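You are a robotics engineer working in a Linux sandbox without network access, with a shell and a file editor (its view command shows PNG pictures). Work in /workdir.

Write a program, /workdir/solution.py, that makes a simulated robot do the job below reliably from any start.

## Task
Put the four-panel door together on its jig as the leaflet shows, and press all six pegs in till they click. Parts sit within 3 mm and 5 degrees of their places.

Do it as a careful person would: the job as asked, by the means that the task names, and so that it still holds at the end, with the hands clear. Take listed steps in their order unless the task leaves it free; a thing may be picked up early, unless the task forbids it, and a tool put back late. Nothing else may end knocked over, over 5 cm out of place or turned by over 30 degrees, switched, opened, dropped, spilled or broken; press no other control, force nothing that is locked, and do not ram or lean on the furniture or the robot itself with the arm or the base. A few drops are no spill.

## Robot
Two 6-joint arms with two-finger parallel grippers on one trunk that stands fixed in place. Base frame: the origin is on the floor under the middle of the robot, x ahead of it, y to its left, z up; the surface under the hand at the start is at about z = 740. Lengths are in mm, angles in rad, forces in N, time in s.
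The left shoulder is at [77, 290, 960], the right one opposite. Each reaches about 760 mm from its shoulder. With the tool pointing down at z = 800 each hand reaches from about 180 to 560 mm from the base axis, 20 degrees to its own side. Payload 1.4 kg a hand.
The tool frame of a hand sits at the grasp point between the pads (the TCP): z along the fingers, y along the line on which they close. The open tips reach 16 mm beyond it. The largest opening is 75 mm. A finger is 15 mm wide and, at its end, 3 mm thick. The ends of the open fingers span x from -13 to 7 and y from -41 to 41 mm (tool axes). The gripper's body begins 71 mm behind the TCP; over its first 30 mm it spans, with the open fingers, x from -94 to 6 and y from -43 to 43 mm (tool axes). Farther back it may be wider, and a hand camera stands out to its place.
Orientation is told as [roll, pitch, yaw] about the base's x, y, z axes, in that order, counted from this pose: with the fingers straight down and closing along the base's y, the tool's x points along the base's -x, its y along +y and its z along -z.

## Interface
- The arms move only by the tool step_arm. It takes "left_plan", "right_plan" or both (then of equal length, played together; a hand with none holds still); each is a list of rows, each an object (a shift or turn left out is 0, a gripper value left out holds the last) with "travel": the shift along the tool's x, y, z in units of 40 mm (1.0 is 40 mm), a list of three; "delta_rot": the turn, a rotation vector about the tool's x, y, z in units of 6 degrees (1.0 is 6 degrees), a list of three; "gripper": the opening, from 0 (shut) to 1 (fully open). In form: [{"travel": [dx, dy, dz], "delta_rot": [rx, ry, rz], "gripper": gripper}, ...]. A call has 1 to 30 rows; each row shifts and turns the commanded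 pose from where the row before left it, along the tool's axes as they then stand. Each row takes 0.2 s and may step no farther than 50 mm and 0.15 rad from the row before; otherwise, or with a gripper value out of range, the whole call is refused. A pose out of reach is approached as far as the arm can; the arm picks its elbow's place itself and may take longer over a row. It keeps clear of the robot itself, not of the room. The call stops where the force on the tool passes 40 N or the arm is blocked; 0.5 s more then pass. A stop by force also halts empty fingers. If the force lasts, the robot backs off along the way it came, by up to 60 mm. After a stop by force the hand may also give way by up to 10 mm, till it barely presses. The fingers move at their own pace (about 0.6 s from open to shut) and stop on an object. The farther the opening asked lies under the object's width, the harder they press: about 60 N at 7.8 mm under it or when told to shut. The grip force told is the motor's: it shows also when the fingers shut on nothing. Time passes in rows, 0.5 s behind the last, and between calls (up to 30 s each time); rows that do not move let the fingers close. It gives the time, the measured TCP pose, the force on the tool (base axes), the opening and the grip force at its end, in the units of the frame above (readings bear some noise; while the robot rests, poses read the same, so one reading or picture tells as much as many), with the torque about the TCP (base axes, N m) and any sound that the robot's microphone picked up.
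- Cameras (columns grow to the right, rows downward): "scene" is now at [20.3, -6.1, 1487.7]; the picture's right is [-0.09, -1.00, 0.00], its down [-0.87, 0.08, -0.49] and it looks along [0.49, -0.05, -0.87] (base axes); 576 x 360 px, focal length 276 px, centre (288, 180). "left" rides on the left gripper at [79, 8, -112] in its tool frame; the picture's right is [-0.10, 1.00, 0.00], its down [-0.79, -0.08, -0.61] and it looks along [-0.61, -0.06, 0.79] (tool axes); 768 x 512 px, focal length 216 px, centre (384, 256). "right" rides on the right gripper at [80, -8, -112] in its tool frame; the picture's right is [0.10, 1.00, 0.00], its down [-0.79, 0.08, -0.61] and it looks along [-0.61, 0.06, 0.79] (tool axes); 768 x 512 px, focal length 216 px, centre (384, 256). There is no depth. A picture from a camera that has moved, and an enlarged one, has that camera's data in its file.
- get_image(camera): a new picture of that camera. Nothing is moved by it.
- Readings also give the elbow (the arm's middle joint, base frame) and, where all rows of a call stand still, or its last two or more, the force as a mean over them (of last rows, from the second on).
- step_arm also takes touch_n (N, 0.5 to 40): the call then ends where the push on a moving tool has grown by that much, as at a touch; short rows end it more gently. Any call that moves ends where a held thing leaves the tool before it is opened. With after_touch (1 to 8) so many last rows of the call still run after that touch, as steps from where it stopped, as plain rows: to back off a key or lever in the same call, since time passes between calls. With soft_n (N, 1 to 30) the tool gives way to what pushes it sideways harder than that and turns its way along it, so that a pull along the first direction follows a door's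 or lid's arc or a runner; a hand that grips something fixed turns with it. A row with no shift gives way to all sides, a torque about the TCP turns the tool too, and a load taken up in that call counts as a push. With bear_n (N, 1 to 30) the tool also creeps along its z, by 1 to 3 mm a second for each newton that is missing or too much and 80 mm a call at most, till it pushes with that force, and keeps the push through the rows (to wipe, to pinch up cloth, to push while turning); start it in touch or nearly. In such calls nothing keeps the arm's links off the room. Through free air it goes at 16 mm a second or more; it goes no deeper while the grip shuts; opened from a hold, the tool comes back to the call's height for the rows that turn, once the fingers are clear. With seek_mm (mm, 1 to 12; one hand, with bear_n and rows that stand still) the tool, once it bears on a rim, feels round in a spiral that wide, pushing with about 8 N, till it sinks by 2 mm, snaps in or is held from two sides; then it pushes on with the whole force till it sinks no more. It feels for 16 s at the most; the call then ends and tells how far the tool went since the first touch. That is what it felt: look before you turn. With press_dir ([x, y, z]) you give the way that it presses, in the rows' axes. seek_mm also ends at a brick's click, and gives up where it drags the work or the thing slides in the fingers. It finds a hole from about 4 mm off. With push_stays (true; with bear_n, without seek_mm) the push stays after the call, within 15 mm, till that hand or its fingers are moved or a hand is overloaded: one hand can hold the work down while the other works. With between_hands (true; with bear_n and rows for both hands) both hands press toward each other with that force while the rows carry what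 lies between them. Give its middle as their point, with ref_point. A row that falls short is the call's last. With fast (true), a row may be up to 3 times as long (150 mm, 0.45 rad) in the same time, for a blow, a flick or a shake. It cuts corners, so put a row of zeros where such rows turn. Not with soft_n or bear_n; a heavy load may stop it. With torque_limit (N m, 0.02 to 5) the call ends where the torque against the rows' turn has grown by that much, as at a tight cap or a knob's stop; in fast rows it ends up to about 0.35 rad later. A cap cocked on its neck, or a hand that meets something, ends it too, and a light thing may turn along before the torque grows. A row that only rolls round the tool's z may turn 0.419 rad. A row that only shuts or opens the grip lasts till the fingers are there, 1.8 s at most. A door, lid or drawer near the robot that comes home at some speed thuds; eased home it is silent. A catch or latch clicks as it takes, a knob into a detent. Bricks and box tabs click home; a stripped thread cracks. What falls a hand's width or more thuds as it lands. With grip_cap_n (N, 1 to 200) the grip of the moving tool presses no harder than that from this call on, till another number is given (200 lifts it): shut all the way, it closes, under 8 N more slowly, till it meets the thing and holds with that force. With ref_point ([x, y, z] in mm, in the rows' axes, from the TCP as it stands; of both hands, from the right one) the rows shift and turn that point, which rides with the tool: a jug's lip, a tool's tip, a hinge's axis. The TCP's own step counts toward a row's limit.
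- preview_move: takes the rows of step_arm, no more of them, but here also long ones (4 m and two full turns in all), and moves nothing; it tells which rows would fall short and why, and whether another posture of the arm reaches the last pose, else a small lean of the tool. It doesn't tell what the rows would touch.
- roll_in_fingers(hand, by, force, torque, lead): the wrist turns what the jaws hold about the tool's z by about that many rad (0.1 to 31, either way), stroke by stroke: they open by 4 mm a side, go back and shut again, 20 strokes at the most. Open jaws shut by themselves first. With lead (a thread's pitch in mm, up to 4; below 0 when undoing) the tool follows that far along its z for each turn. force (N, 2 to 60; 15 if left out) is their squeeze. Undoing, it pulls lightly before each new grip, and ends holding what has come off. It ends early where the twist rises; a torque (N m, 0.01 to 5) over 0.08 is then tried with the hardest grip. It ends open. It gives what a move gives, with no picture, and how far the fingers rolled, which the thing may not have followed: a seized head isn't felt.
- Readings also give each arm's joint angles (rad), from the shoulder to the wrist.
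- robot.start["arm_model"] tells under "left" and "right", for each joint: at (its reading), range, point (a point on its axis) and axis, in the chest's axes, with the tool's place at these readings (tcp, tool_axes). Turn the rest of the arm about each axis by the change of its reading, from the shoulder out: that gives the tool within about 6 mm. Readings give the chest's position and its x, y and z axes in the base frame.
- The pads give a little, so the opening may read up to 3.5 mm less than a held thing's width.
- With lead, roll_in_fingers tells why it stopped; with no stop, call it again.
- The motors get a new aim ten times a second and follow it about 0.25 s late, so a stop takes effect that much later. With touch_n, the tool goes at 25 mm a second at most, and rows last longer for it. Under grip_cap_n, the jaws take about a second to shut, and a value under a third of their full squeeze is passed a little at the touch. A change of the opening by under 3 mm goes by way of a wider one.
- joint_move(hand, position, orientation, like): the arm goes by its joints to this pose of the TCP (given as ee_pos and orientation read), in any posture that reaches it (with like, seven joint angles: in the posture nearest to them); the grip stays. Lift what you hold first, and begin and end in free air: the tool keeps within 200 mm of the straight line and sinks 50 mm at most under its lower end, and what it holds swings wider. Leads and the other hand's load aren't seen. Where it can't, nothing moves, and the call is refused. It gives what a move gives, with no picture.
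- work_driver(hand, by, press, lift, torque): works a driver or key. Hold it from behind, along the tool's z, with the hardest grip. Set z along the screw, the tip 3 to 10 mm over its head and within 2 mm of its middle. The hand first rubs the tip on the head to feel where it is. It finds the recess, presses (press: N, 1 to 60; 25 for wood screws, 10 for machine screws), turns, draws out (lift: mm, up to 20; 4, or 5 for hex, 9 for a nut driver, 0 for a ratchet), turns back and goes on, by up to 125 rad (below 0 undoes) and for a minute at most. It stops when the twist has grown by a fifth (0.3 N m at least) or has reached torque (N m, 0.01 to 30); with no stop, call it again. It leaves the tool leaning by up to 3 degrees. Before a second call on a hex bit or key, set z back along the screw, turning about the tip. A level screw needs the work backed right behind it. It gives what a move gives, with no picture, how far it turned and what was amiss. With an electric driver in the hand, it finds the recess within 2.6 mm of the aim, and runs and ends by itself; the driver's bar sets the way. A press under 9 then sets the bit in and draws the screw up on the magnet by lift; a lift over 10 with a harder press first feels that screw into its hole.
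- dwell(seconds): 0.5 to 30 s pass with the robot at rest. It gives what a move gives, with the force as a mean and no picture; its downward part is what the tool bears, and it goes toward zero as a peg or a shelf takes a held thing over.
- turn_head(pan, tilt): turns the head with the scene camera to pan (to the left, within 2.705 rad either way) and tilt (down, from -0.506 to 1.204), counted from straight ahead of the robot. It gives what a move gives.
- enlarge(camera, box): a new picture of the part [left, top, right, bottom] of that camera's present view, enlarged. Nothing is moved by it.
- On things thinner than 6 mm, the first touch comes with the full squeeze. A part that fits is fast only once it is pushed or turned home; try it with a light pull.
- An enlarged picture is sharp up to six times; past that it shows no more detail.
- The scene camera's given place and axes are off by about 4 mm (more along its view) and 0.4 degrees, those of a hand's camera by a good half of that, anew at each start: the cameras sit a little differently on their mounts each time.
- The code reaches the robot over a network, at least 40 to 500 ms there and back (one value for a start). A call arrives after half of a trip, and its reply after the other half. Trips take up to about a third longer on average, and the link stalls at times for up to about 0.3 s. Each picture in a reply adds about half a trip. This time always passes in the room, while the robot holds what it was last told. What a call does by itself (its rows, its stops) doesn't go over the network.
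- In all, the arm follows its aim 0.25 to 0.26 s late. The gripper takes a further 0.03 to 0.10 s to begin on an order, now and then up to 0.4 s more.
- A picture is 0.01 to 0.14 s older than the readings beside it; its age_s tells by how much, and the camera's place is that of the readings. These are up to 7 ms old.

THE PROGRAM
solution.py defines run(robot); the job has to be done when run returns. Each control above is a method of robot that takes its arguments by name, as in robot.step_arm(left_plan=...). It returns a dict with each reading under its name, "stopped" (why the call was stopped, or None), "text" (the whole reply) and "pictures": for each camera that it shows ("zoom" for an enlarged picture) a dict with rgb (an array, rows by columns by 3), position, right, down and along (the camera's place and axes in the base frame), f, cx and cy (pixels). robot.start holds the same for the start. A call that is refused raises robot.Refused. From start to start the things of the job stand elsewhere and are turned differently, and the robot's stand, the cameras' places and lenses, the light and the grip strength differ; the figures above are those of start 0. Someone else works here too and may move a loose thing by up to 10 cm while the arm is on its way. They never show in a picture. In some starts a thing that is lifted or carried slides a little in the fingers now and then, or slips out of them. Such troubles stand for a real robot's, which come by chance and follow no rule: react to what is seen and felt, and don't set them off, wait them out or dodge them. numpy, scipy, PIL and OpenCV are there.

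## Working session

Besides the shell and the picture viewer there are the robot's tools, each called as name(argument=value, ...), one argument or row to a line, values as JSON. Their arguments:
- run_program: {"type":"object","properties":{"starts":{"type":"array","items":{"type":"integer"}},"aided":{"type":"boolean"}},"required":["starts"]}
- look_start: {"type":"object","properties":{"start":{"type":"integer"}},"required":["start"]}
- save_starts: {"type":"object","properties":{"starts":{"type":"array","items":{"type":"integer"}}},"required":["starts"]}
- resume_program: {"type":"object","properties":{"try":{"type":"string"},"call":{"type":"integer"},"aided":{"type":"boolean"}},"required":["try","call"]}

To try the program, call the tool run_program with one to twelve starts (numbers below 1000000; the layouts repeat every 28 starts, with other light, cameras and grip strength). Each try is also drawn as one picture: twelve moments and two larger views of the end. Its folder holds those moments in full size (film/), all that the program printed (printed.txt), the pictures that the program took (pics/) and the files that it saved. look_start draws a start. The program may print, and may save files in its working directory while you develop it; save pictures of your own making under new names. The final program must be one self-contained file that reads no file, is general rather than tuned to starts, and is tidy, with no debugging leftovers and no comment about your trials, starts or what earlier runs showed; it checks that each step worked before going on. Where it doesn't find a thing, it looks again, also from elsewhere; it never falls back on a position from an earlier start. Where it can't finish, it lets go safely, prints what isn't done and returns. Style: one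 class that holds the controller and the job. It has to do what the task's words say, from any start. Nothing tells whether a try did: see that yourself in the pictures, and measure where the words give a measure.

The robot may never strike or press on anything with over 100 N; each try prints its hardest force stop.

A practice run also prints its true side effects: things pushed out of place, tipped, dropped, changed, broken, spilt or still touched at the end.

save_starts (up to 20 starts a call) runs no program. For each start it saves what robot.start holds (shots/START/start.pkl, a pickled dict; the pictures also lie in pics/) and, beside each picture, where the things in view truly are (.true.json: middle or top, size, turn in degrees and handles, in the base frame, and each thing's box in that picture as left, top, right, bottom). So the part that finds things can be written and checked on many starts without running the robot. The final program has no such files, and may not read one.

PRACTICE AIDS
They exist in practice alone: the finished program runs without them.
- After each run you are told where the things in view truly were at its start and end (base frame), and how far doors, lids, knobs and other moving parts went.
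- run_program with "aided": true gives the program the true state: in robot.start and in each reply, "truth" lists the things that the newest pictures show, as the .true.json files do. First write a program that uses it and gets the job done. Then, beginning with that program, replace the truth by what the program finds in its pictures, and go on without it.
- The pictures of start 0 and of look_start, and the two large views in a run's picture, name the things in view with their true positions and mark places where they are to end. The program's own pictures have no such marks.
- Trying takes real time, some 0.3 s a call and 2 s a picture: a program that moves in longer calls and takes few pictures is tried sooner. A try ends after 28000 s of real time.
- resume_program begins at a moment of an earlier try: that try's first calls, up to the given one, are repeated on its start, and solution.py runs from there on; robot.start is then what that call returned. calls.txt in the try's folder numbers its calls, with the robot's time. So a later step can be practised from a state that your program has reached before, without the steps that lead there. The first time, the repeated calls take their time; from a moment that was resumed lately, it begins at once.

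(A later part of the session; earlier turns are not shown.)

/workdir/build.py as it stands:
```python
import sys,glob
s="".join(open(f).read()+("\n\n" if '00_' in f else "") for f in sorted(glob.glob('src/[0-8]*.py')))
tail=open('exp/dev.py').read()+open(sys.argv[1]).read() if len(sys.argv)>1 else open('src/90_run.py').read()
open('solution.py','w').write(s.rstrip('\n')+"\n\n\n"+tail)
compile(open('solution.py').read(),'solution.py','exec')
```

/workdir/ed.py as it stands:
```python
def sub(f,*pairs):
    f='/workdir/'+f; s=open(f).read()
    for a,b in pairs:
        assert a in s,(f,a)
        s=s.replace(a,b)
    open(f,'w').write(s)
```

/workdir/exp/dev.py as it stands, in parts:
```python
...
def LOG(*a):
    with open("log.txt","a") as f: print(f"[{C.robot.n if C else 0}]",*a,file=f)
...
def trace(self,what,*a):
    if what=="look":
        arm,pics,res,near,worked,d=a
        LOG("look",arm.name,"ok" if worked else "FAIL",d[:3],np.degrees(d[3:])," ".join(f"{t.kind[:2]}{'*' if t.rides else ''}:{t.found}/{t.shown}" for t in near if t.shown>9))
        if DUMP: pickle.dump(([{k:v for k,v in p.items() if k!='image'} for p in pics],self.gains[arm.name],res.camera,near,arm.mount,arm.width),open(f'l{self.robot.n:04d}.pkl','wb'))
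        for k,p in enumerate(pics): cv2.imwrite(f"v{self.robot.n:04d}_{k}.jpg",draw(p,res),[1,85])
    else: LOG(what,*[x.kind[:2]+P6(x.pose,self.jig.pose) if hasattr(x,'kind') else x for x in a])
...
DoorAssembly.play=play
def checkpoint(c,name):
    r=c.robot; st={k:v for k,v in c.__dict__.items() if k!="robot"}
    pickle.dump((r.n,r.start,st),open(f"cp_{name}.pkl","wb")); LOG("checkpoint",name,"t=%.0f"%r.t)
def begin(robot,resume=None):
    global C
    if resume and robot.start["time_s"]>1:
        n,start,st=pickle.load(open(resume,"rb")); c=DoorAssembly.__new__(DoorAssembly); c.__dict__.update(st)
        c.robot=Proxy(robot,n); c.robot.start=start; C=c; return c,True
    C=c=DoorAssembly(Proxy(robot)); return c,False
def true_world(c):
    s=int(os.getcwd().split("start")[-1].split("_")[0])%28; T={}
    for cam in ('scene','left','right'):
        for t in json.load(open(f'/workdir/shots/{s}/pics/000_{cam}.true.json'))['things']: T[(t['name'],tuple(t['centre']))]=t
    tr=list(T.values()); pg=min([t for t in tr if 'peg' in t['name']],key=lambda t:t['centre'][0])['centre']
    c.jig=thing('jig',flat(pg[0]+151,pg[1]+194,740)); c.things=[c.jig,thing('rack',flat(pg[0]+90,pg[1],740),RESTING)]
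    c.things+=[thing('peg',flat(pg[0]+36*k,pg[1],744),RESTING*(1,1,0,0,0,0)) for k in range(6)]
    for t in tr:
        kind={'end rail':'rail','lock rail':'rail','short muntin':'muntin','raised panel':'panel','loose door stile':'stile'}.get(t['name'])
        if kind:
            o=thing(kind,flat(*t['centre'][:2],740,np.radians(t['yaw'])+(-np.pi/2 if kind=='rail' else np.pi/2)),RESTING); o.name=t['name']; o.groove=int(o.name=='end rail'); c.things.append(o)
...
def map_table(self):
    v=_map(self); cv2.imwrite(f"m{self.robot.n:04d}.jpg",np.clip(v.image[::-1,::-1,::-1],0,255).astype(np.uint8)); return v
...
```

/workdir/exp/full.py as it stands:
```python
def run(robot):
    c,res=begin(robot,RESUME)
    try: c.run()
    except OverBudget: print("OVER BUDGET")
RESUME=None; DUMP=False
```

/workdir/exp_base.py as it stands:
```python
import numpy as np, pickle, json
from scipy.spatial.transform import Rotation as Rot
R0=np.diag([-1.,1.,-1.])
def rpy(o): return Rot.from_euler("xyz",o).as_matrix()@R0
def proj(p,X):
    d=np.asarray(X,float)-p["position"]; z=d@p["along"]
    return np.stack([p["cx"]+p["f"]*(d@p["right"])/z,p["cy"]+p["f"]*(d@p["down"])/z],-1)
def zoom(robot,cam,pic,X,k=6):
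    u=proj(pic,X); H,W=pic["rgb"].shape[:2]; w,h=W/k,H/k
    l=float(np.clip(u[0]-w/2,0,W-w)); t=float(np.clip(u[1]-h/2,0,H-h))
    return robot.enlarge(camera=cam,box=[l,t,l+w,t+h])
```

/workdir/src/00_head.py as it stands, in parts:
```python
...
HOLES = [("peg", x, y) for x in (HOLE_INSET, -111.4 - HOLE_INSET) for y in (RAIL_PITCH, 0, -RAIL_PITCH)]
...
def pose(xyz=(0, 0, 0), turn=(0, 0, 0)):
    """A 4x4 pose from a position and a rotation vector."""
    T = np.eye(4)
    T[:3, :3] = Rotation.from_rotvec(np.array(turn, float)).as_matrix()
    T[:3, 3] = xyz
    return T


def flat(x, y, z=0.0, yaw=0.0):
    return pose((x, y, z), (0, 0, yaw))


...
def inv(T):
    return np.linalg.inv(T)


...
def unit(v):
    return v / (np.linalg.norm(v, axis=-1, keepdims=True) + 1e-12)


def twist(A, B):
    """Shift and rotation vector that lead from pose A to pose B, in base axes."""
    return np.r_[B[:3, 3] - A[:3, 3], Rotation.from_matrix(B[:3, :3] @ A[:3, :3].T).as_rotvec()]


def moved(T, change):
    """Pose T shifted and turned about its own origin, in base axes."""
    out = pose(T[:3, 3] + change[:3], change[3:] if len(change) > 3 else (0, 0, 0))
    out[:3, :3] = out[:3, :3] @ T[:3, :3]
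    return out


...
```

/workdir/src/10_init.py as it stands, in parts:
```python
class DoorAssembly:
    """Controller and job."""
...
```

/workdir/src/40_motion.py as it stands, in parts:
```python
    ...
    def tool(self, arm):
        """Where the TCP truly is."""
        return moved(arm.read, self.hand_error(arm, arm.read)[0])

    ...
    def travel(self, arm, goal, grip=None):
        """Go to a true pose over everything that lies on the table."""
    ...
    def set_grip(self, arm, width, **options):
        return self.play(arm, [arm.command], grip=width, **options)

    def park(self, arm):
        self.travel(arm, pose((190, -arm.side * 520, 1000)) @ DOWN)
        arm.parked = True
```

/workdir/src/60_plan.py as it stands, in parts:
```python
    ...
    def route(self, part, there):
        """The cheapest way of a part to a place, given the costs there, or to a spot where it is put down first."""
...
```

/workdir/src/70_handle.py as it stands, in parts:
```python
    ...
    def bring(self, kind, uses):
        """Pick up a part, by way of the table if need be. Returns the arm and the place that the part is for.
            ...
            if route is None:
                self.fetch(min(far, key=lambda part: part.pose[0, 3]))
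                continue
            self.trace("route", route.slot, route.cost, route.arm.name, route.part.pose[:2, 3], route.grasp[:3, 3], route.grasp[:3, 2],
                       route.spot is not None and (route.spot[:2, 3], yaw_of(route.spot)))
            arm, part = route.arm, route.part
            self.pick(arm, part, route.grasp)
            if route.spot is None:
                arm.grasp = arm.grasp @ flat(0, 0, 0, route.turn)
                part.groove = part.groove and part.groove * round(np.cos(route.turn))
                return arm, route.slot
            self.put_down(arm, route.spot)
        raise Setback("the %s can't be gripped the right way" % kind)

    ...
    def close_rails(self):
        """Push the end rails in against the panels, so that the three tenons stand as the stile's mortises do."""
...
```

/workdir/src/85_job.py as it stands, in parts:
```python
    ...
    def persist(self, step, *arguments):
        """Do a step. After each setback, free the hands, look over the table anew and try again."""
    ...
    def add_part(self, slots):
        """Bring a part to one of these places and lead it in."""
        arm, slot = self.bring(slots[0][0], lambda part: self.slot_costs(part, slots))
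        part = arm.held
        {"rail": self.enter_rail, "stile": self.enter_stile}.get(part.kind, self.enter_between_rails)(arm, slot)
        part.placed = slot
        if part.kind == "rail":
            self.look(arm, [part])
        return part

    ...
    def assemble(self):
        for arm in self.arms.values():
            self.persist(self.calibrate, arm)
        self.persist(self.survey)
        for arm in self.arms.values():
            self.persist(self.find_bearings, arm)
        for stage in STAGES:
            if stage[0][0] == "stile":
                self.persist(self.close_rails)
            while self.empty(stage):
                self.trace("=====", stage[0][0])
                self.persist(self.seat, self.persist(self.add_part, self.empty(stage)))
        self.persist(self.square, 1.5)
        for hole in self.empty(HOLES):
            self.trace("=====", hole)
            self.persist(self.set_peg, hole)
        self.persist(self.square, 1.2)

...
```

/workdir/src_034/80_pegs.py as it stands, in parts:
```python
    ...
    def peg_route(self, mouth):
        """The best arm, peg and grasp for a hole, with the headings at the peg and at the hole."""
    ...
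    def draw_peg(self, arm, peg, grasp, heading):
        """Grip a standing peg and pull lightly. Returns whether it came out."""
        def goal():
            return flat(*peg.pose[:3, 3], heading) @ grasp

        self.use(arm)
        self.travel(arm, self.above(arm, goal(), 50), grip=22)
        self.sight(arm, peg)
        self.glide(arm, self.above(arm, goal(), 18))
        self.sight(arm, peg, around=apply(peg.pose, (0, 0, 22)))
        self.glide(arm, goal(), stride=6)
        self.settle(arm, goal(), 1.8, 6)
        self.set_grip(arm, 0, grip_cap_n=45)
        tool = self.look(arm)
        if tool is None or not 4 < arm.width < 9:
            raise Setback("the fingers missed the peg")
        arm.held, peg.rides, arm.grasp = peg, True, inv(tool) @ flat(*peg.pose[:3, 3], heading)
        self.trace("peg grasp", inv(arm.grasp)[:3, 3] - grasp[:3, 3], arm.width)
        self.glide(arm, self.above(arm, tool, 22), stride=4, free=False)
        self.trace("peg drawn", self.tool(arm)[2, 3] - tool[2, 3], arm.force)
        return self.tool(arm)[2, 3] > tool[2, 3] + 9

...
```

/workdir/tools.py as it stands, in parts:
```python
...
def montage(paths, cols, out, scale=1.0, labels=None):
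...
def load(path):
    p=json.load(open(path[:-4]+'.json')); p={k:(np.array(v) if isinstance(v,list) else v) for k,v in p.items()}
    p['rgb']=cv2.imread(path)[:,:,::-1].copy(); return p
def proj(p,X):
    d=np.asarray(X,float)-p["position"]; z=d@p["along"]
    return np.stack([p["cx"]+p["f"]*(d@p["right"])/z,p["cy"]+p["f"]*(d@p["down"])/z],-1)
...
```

```bash
cd /workdir && cat > /tmp/e2.py <<'E'
import sys; sys.path.insert(0,'/workdir')
from ed import sub
sub('src/70_handle.py',
('''                arm.grasp = arm.grasp @ flat(0, 0, 0, route.turn)
''','''                arm.grasp, arm.origin = [arm.grasp, arm.origin] @ flat(0, 0, 0, route.turn)
'''))
sub('src/85_job.py',
('''        arm, slot = self.bring(slots[0][0], lambda''','''        if slots[0][0] == "stile":
            self.close_rails()
        arm, slot = self.bring(slots[0][0], lambda'''),
('''            if stage[0][0] == "stile":
                self.persist(self.close_rails)
''',''))
sub('src/80_pegs.py',('''        self.trace("peg grasp", inv(arm.grasp)[:3, 3] - grasp[:3, 3], arm.width)
''','''        arm.origin = peg.pose
        self.trace("peg grasp", inv(arm.grasp)[:3, 3] - grasp[:3, 3], arm.width)
'''))
sub('exp/dev.py',('''def checkpoint(c,name):''','''_look=DoorAssembly.look
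def look(self,arm,*a,**k):
    g=arm.grasp if arm.held else None; r=_look(self,arm,*a,**k)
    if g is not None and arm.held and np.linalg.norm(twist(g,arm.grasp)*(1,1,1,50,50,50))>2.5: LOG("SLID",arm.held.kind,twist(g,arm.grasp)*(1,1,1,57,57,57))
    return r
DoorAssembly.look=look
def checkpoint(c,name):'''))
E
python3 /tmp/e2.py && cat > exp/e32.py <<'E'
def run(robot):
    c,res=begin(robot,None)
    rng=np.random.default_rng(int(os.getcwd().split("start")[-1]))
    try:
        for arm in c.arms.values(): c.persist(c.calibrate,arm)
        c.persist(c.survey)
        for arm in c.arms.values(): c.persist(c.find_bearings,arm)
        for k in range(6):
            try:
                mouth=c.mouth(HOLES[k%3])
                arm,peg,grasp,take,head=c.peg_route(mouth)
                c.draw_peg(arm,peg,grasp,take); here=c.tool(arm)
                there=flat(*mouth,head)@flat(0,0,20)@inv(arm.grasp)
                c.travel(arm,there); c.look(arm,[peg])
                d=unit((there-here)[:3,3]*(1,1,0))*rng.uniform(0,90)
                c.travel(arm,moved(here,d+(0,0,rng.uniform(20,35)))); LOG("drop at",(c.tool(arm)@arm.grasp)[:3,3])
                c.set_grip(arm,30); c.things=[t for t in c.things if t is not peg]; arm.held=None
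            except Setback as e:
                print("setback",k,e); LOG("SETBACK",e)
        for arm in c.arms.values(): c.park(arm)
        v=c.map_table(); v.maps=None
        for t in v.tiles: t.pop("image")
        pickle.dump((v,c.things,c.gains),open("view.pkl","wb"))
    except (OverBudget,Setback) as e: print("END",repr(e))
LIMIT=200
E
python3 build.py exp/e32.py && echo built
```

```text
built
```

run_program(
  starts=[57,61,91,93],
)

```text
start 57: the program ran to its end; ended at 230 s after 125 calls; force stops 0; side effects: none; picture: runs/035_start57/film.png
truly, at the start (base frame, mm): end rail middle [486.0, 219.0, 749.0], turned 81.0 degrees; lock rail middle [289.0, 337.0, 749.0], turned -123.0 degrees; end rail middle [567.0, 285.0, 749.0], turned 94.0 degrees; short muntin middle [422.0, -497.0, 749.0], turned -12.0 degrees; raised panel middle [502.0, -408.0, 749.0], turned -4.0 degrees; raised panel middle [622.0, -303.0, 749.0], turned 14.0 degrees; short muntin middle [671.0, -64.0, 749.0], turned 80.0 degrees; raised panel middle [353.0, -377.0, 749.0], turned -69.0 degrees; raised panel middle [656.0, -539.0, 749.0], turned 28.0 degrees; loose door stile middle [511.0, 149.0, 749.0], turned 180.0 degrees; walnut peg middle [406.0, -244.0, 761.0], turned -90.0 degrees; walnut peg middle [442.0, -244.0, 761.0], turned -90.0 degrees; walnut peg middle [478.0, -244.0, 761.0], turned -90.0 degrees; walnut peg middle [514.0, -244.0, 761.0], turned -90.0 degrees; door jig middle [497.0, -50.0, 756.0], turned -90.0 degrees
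truly, at the end (base frame, mm): end rail middle [486.0, 219.0, 749.0], turned 81.0 degrees; lock rail middle [289.0, 337.0, 749.0], turned -123.0 degrees; end rail middle [567.0, 285.0, 749.0], turned 94.0 degrees; short muntin middle [422.0, -497.0, 749.0], turned -12.0 degrees; raised panel middle [502.0, -408.0, 749.0], turned -4.0 degrees; raised panel middle [622.0, -303.0, 749.0], turned 14.0 degrees; short muntin middle [671.0, -64.0, 749.0], turned 80.0 degrees; raised panel middle [353.0, -377.0, 749.0], turned -69.0 degrees; raised panel middle [656.0, -539.0, 749.0], turned 28.0 degrees; loose door stile middle [511.0, 149.0, 749.0], turned 180.0 degrees; walnut peg middle [421.0, -237.0, 773.0], turned -91.0 degrees; walnut peg middle [456.0, -223.0, 757.0], turned -91.0 degrees; walnut peg middle [486.0, -208.0, 757.0], turned -92.0 degrees; walnut peg middle [532.0, -215.0, 757.0], turned -91.0 degrees; walnut peg middle [525.0, -173.0, 753.0], turned -87.0 degrees; walnut peg middle [580.0, -211.0, 749.0], turned 74.0 degrees

start 61: the program ran to its end; ended at 225 s after 127 calls; force stops 0; side effects: none; picture: runs/035_start61/film.png
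truly, at the start (base frame, mm): end rail middle [526.0, 265.0, 749.0], turned 97.0 degrees; lock rail middle [314.0, 350.0, 749.0], turned -14.0 degrees; end rail middle [516.0, 338.0, 749.0], turned -91.0 degrees; short muntin middle [507.0, -246.0, 749.0], turned -30.0 degrees; raised panel middle [489.0, -344.0, 749.0], turned 4.0 degrees; raised panel middle [274.0, -337.0, 749.0], turned -135.0 degrees; short muntin middle [293.0, -110.0, 749.0], turned -60.0 degrees; raised panel middle [523.0, -521.0, 749.0], turned -4.0 degrees; raised panel middle [738.0, -99.0, 749.0], turned 86.0 degrees; loose door stile middle [511.0, 199.0, 749.0], turned 180.0 degrees; walnut peg middle [406.0, -194.0, 761.0], turned -90.0 degrees; walnut peg middle [442.0, -194.0, 761.0], turned -90.0 degrees; walnut peg middle [478.0, -194.0, 761.0], turned -90.0 degrees; walnut peg middle [514.0, -194.0, 761.0], turned -90.0 degrees; door jig middle [497.0, 0.0, 756.0], turned -90.0 degrees
truly, at the end (base frame, mm): end rail middle [526.0, 265.0, 749.0], turned 97.0 degrees; lock rail middle [314.0, 350.0, 749.0], turned -14.0 degrees; end rail middle [516.0, 338.0, 749.0], turned -91.0 degrees; short muntin middle [507.0, -246.0, 749.0], turned -30.0 degrees; raised panel middle [489.0, -344.0, 749.0], turned 4.0 degrees; raised panel middle [274.0, -337.0, 749.0], turned -135.0 degrees; short muntin middle [293.0, -110.0, 749.0], turned -60.0 degrees; raised panel middle [523.0, -521.0, 749.0], turned -4.0 degrees; raised panel middle [738.0, -99.0, 749.0], turned 86.0 degrees; loose door stile middle [511.0, 199.0, 749.0], turned 180.0 degrees; walnut peg middle [476.0, -173.0, 744.0], turned -83.0 degrees; walnut peg middle [448.0, -163.0, 749.0], turned -127.0 degrees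; walnut peg middle [502.0, -110.0, 766.0], turned -90.0 degrees; walnut peg middle [534.0, -159.0, 757.0], turned -90.0 degrees; walnut peg middle [551.0, -137.0, 766.0], turned -93.0 degrees; walnut peg middle [579.0, -161.0, 757.0], turned -89.0 degrees

start 91: the program ran to its end; ended at 198 s after 137 calls; force stops 0; side effects: none; picture: runs/035_start91/film.png
truly, at the start (base frame, mm): end rail middle [523.0, 260.0, 749.0], turned -88.0 degrees; lock rail middle [520.0, 461.0, 749.0], turned 98.0 degrees; end rail middle [461.0, 357.0, 749.0], turned 100.0 degrees; short muntin middle [431.0, -432.0, 749.0], turned 157.0 degrees; raised panel middle [232.0, -228.0, 749.0], turned 7.0 degrees; raised panel middle [319.0, -348.0, 749.0], turned -174.0 degrees; short muntin middle [680.0, -11.0, 749.0], turned 80.0 degrees; raised panel middle [452.0, -311.0, 749.0], turned 108.0 degrees; raised panel middle [586.0, -437.0, 749.0], turned -116.0 degrees; loose door stile middle [494.0, 192.0, 749.0], turned -177.0 degrees; walnut peg middle [406.0, -194.0, 761.0], turned -90.0 degrees; walnut peg middle [442.0, -194.0, 761.0], turned -90.0 degrees; walnut peg middle [478.0, -194.0, 761.0], turned -90.0 degrees; walnut peg middle [514.0, -194.0, 761.0], turned -90.0 degrees; walnut peg middle [550.0, -194.0, 761.0], turned -90.0 degrees; door jig middle [497.0, 0.0, 756.0], turned -90.0 degrees
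truly, at the end (base frame, mm): end rail middle [523.0, 260.0, 749.0], turned -88.0 degrees; lock rail middle [520.0, 461.0, 749.0], turned 98.0 degrees; end rail middle [461.0, 357.0, 749.0], turned 100.0 degrees; short muntin middle [431.0, -432.0, 749.0], turned 157.0 degrees; raised panel middle [232.0, -228.0, 749.0], turned 7.0 degrees; raised panel middle [319.0, -348.0, 749.0], turned -174.0 degrees; short muntin middle [680.0, -11.0, 749.0], turned 80.0 degrees; raised panel middle [452.0, -311.0, 749.0], turned 108.0 degrees; raised panel middle [586.0, -437.0, 749.0], turned -116.0 degrees; loose door stile middle [494.0, 192.0, 749.0], turned -177.0 degrees; walnut peg middle [423.0, -188.0, 773.0], turned -90.0 degrees; walnut peg middle [464.0, -163.0, 757.0], turned -90.0 degrees; walnut peg middle [484.0, -172.0, 757.0], turned -90.0 degrees; walnut peg middle [537.0, -120.0, 753.0], turned -139.0 degrees; walnut peg middle [567.0, -103.0, 771.0], turned -31.0 degrees; walnut peg middle [586.0, -168.0, 757.0], turned -90.0 degrees

start 93: the program ran to its end; ended at 208 s after 116 calls; force stops 0; side effects: none; picture: runs/035_start93/film.png
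truly, at the start (base frame, mm): end rail middle [500.0, 262.0, 749.0], turned -86.0 degrees; lock rail middle [501.0, 425.0, 749.0], turned -84.0 degrees; end rail middle [514.0, 324.0, 749.0], turned -85.0 degrees; short muntin middle [669.0, -36.0, 749.0], turned 44.0 degrees; raised panel middle [593.0, -338.0, 749.0], turned -172.0 degrees; raised panel middle [284.0, -234.0, 749.0], turned 19.0 degrees; short muntin middle [270.0, -15.0, 749.0], turned -56.0 degrees; raised panel middle [421.0, -469.0, 749.0], turned -119.0 degrees; raised panel middle [621.0, -460.0, 749.0], turned 5.0 degrees; loose door stile middle [479.0, 193.0, 749.0], turned 179.0 degrees; walnut peg middle [406.0, -194.0, 761.0], turned -90.0 degrees; walnut peg middle [442.0, -194.0, 761.0], turned -90.0 degrees; walnut peg middle [478.0, -194.0, 761.0], turned -90.0 degrees; walnut peg middle [514.0, -194.0, 761.0], turned -90.0 degrees; walnut peg middle [550.0, -194.0, 761.0], turned -90.0 degrees; walnut peg middle [586.0, -194.0, 761.0], turned -90.0 degrees
truly, at the end (base frame, mm): end rail middle [500.0, 262.0, 749.0], turned -86.0 degrees; lock rail middle [501.0, 425.0, 749.0], turned -84.0 degrees; end rail middle [514.0, 324.0, 749.0], turned -85.0 degrees; short muntin middle [669.0, -36.0, 749.0], turned 44.0 degrees; raised panel middle [593.0, -338.0, 749.0], turned -172.0 degrees; raised panel middle [284.0, -234.0, 749.0], turned 19.0 degrees; short muntin middle [270.0, -15.0, 749.0], turned -56.0 degrees; raised panel middle [421.0, -469.0, 749.0], turned -119.0 degrees; raised panel middle [621.0, -460.0, 749.0], turned 5.0 degrees; loose door stile middle [479.0, 193.0, 749.0], turned 179.0 degrees; walnut peg middle [482.0, -158.0, 757.0], turned -90.0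 degrees; walnut peg middle [481.0, -137.0, 766.0], turned -90.0 degrees; walnut peg middle [503.0, -111.0, 766.0], turned -90.0 degrees; walnut peg middle [545.0, -144.0, 766.0], turned -90.0 degrees; walnut peg middle [553.0, -157.0, 757.0], turned -88.0 degrees; walnut peg middle [581.0, -106.0, 784.0], turned -90.0 degrees
```

```bash
cd /workdir && for s in 57 61 91 93; do echo == $s; grep -E "STOPPED|SETBACK|SLID|SOUND" runs/035_start$s/log.txt | cut -c1-150; done; python3 - <<'E'
import pickle,cv2,numpy as np
from tools import *
ims=[]
for s in (57,61,91,93):
    v,things,g=pickle.load(open(f'runs/035_start{s}/view.pkl','rb'))
    c=things[0].pose[:3,3]+(-60,-150,10)
    best=None
    for t in v.tiles:
        u=proj(t,c); m=min(u[0],576-u[0],u[1],360-u[1])
        print(s,u.round(),end=' ')
    print()
    im=np.clip(v.image[::-1,::-1,::-1],0,255).astype(np.uint8)
    i=int((900-c[0])/2.5); j=int((820-c[1])/2.5)
    ims.append(cv2.resize(im[i-55:i+50,j-50:j+50],None,fx=3,fy=3,interpolation=cv2.INTER_CUBIC))
montage(ims,4,'/tmp/m.png')
E
```

```text
== 57
== 61
== 91
== 93
57 [ 76. 274.] 57 [462. 274.] 57 [849. 273.] 57 [27. 20.] 57 [462.  19.] 57 [897.  19.] 
61 [ 16. 279.] 61 [434. 280.] 61 [852. 280.] 61 [-36.   4.] 61 [434.   5.] 61 [904.   6.] 
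91 [ 30. 272.] 91 [420. 271.] 91 [810. 271.] 91 [-18.  16.] 91 [420.  16.] 91 [858.  15.] 
93 [  6. 288.] 93 [432. 288.] 93 [859. 287.] 93 [-47.   8.] 93 [432.   8.] 93 [912.   7.] 
```

View /tmp/m.png

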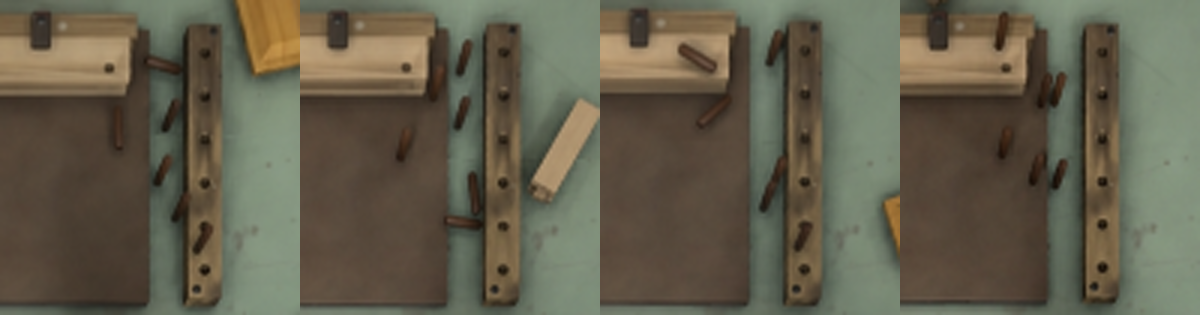

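```bash
cd /workdir && for s in 91 93; do grep -B7 -A3 "left the tool" runs/034_start$s/log.txt | cut -c1-170; echo; done; grep -B4 "left the tool" runs/032_start57/log.txt | cut -c1-170; grep -l "left the tool" runs/*/log.txt
```

```text
[27] chart right False 16.7
[27] chart left True 6.6
[27] chart right True 6.9
[27] route None 5.927541691440716 left [498.3 194. ] [  -0.  -110.    19.3] [ 0.   0.7 -0.7] False
[30] look left ok [-2.7  1.2 -1.2] [-0.2 -0.2 -0.1] ji:341/461 ra:123/135 st:132/157 ra:102/103
[32] look left ok [-0.2  0.3  0.8] [ 0.   0.  -0.3] ji:144/233 ra:105/136 st:70/76 ra:54/65
[35] look left ok [-0.   0.2 -0.6] [0.2 0.1 0. ] ji:48/105 ra:63/89 st:29/34 ra:24/29
[36] STOPPED stopped in row 8 (left hand): the held thing left the tool; the commanded pose is now the measured one
[36] SETBACK the left arm was held up
[47] found ra(-96.2 358.6 0.0 | 0.0 0.0 10.2) 0.94 275 288
[47] found st(-73.5 196.1 0.0 | 0.0 0.0 93.3) 0.94 268 438

[45] found mu(114.4 -28.7 0.0 | 0.0 0.0 128.1) 0.87 95 96
[45] found pa(-269.5 -229.3 0.0 | 0.0 0.0 108.6) 0.87 103 169
[45] stroked [665.  -25.5] 128 [ 2.8 -1.8] 3
[45] FETCHED muntin [665.  -25.5] 128.28715448433528 4.147827564802835
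[47] look right ok [-1.6 -0.3 -1.4] [-0.4  0.8 -0.1] ji:235/279 st:54/95 mu:92/94
[49] look right ok [-1.6  1.9  0.1] [-0.1  0.   0.3] ji:242/289 st:17/53 mu:84/88
[55] look right ok [ 0.9 -1.  -0.1] [0.1 0.1 0. ] ji:149/222 st:0/20 mu:11/11
[56] STOPPED stopped in row 8 (right hand): the held thing left the tool; the commanded pose is now the measured one
[56] SETBACK the right arm was held up
[67] found ra(-52.8 421.1 0.0 | 0.0 0.0 6.1) 0.95 212 222
[67] found st(-73.9 191.4 0.0 | 0.0 0.0 88.8) 0.95 323 427

[177] route ('panel', -22.7, -56) 2.333333333333333 right [ 500.7 -404.3] [ 0.   0.  20.7] [-0.  -0.3 -1. ] False
[179] look right ok [-0.3  0.2  1.9] [ 0.3 -0.3 -0.1] ji:245/311 ra:92/93 pe:2/15 pe:32/49 pe:32/47 pe:41/47 pe:39/45 pe:43/45 ra:50/54 mu:51/57 pa:39/46 pa:57/57 pa:104/
[181] look right ok [0.1 0.4 0.3] [0.  0.  0.1] ji:149/237 ra:85/87 pe:17/35 pe:30/47 pe:36/45 pe:30/45 pe:44/45 ra:10/32 mu:60/61 pa:28/28 pa:29/29 pa:106/106
[185] look right ok [ 0.1 -0.1  0.1] [ 0.1  0.  -0. ] ji:120/177 ra:81/84 pe:31/45 pe:28/45 pe:38/44 pe:42/43 ra:3/19 mu:60/65 pa:28/28 pa:26/26 pa:76/78
[186] STOPPED stopped in row 10 (right hand): the held thing left the tool; the commanded pose is now the measured one
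runs/032_start57/log.txt
runs/032_start61/log.txt
runs/034_start91/log.txt
runs/034_start93/log.txt
```

```bash
cd /workdir && python3 build.py exp/full.py && python3 -m pyflakes solution.py 2>/dev/null | head; cat > t31.py <<'E'
import glob,re,sys
for d in sorted(glob.glob(f'runs/{sys.argv[1]}_start*'),key=lambda d:int(d.split('start')[-1])):
    try: L=open(d+'/log.txt').read().splitlines()
    except: continue
    s=int(d.split('start')[-1]); T='\n'.join(L)
    rails=len(re.findall(r'\] rail ra',T)); ent=len(re.findall(r'\] entered',T)); taps=''.join(m for m in re.findall(r'tapped -?\d (\d+)',T))
    print(f"== {s} (L{s%28}) calls {L[-1].split()[0]} strokes {T.count('] stroke ')} rail {rails} ent {ent} push {T.count('] push ')} taps {taps} pegat {T.count('peg at')} noclick {T.count('NO CLICK')} lookfail {T.count('FAIL')} slid {T.count('SLID')}")
    for l in L:
        if 'SETBACK' in l or 'STOPPED' in l: print('    ',l[:110])
E
```

```text
(no output)
```

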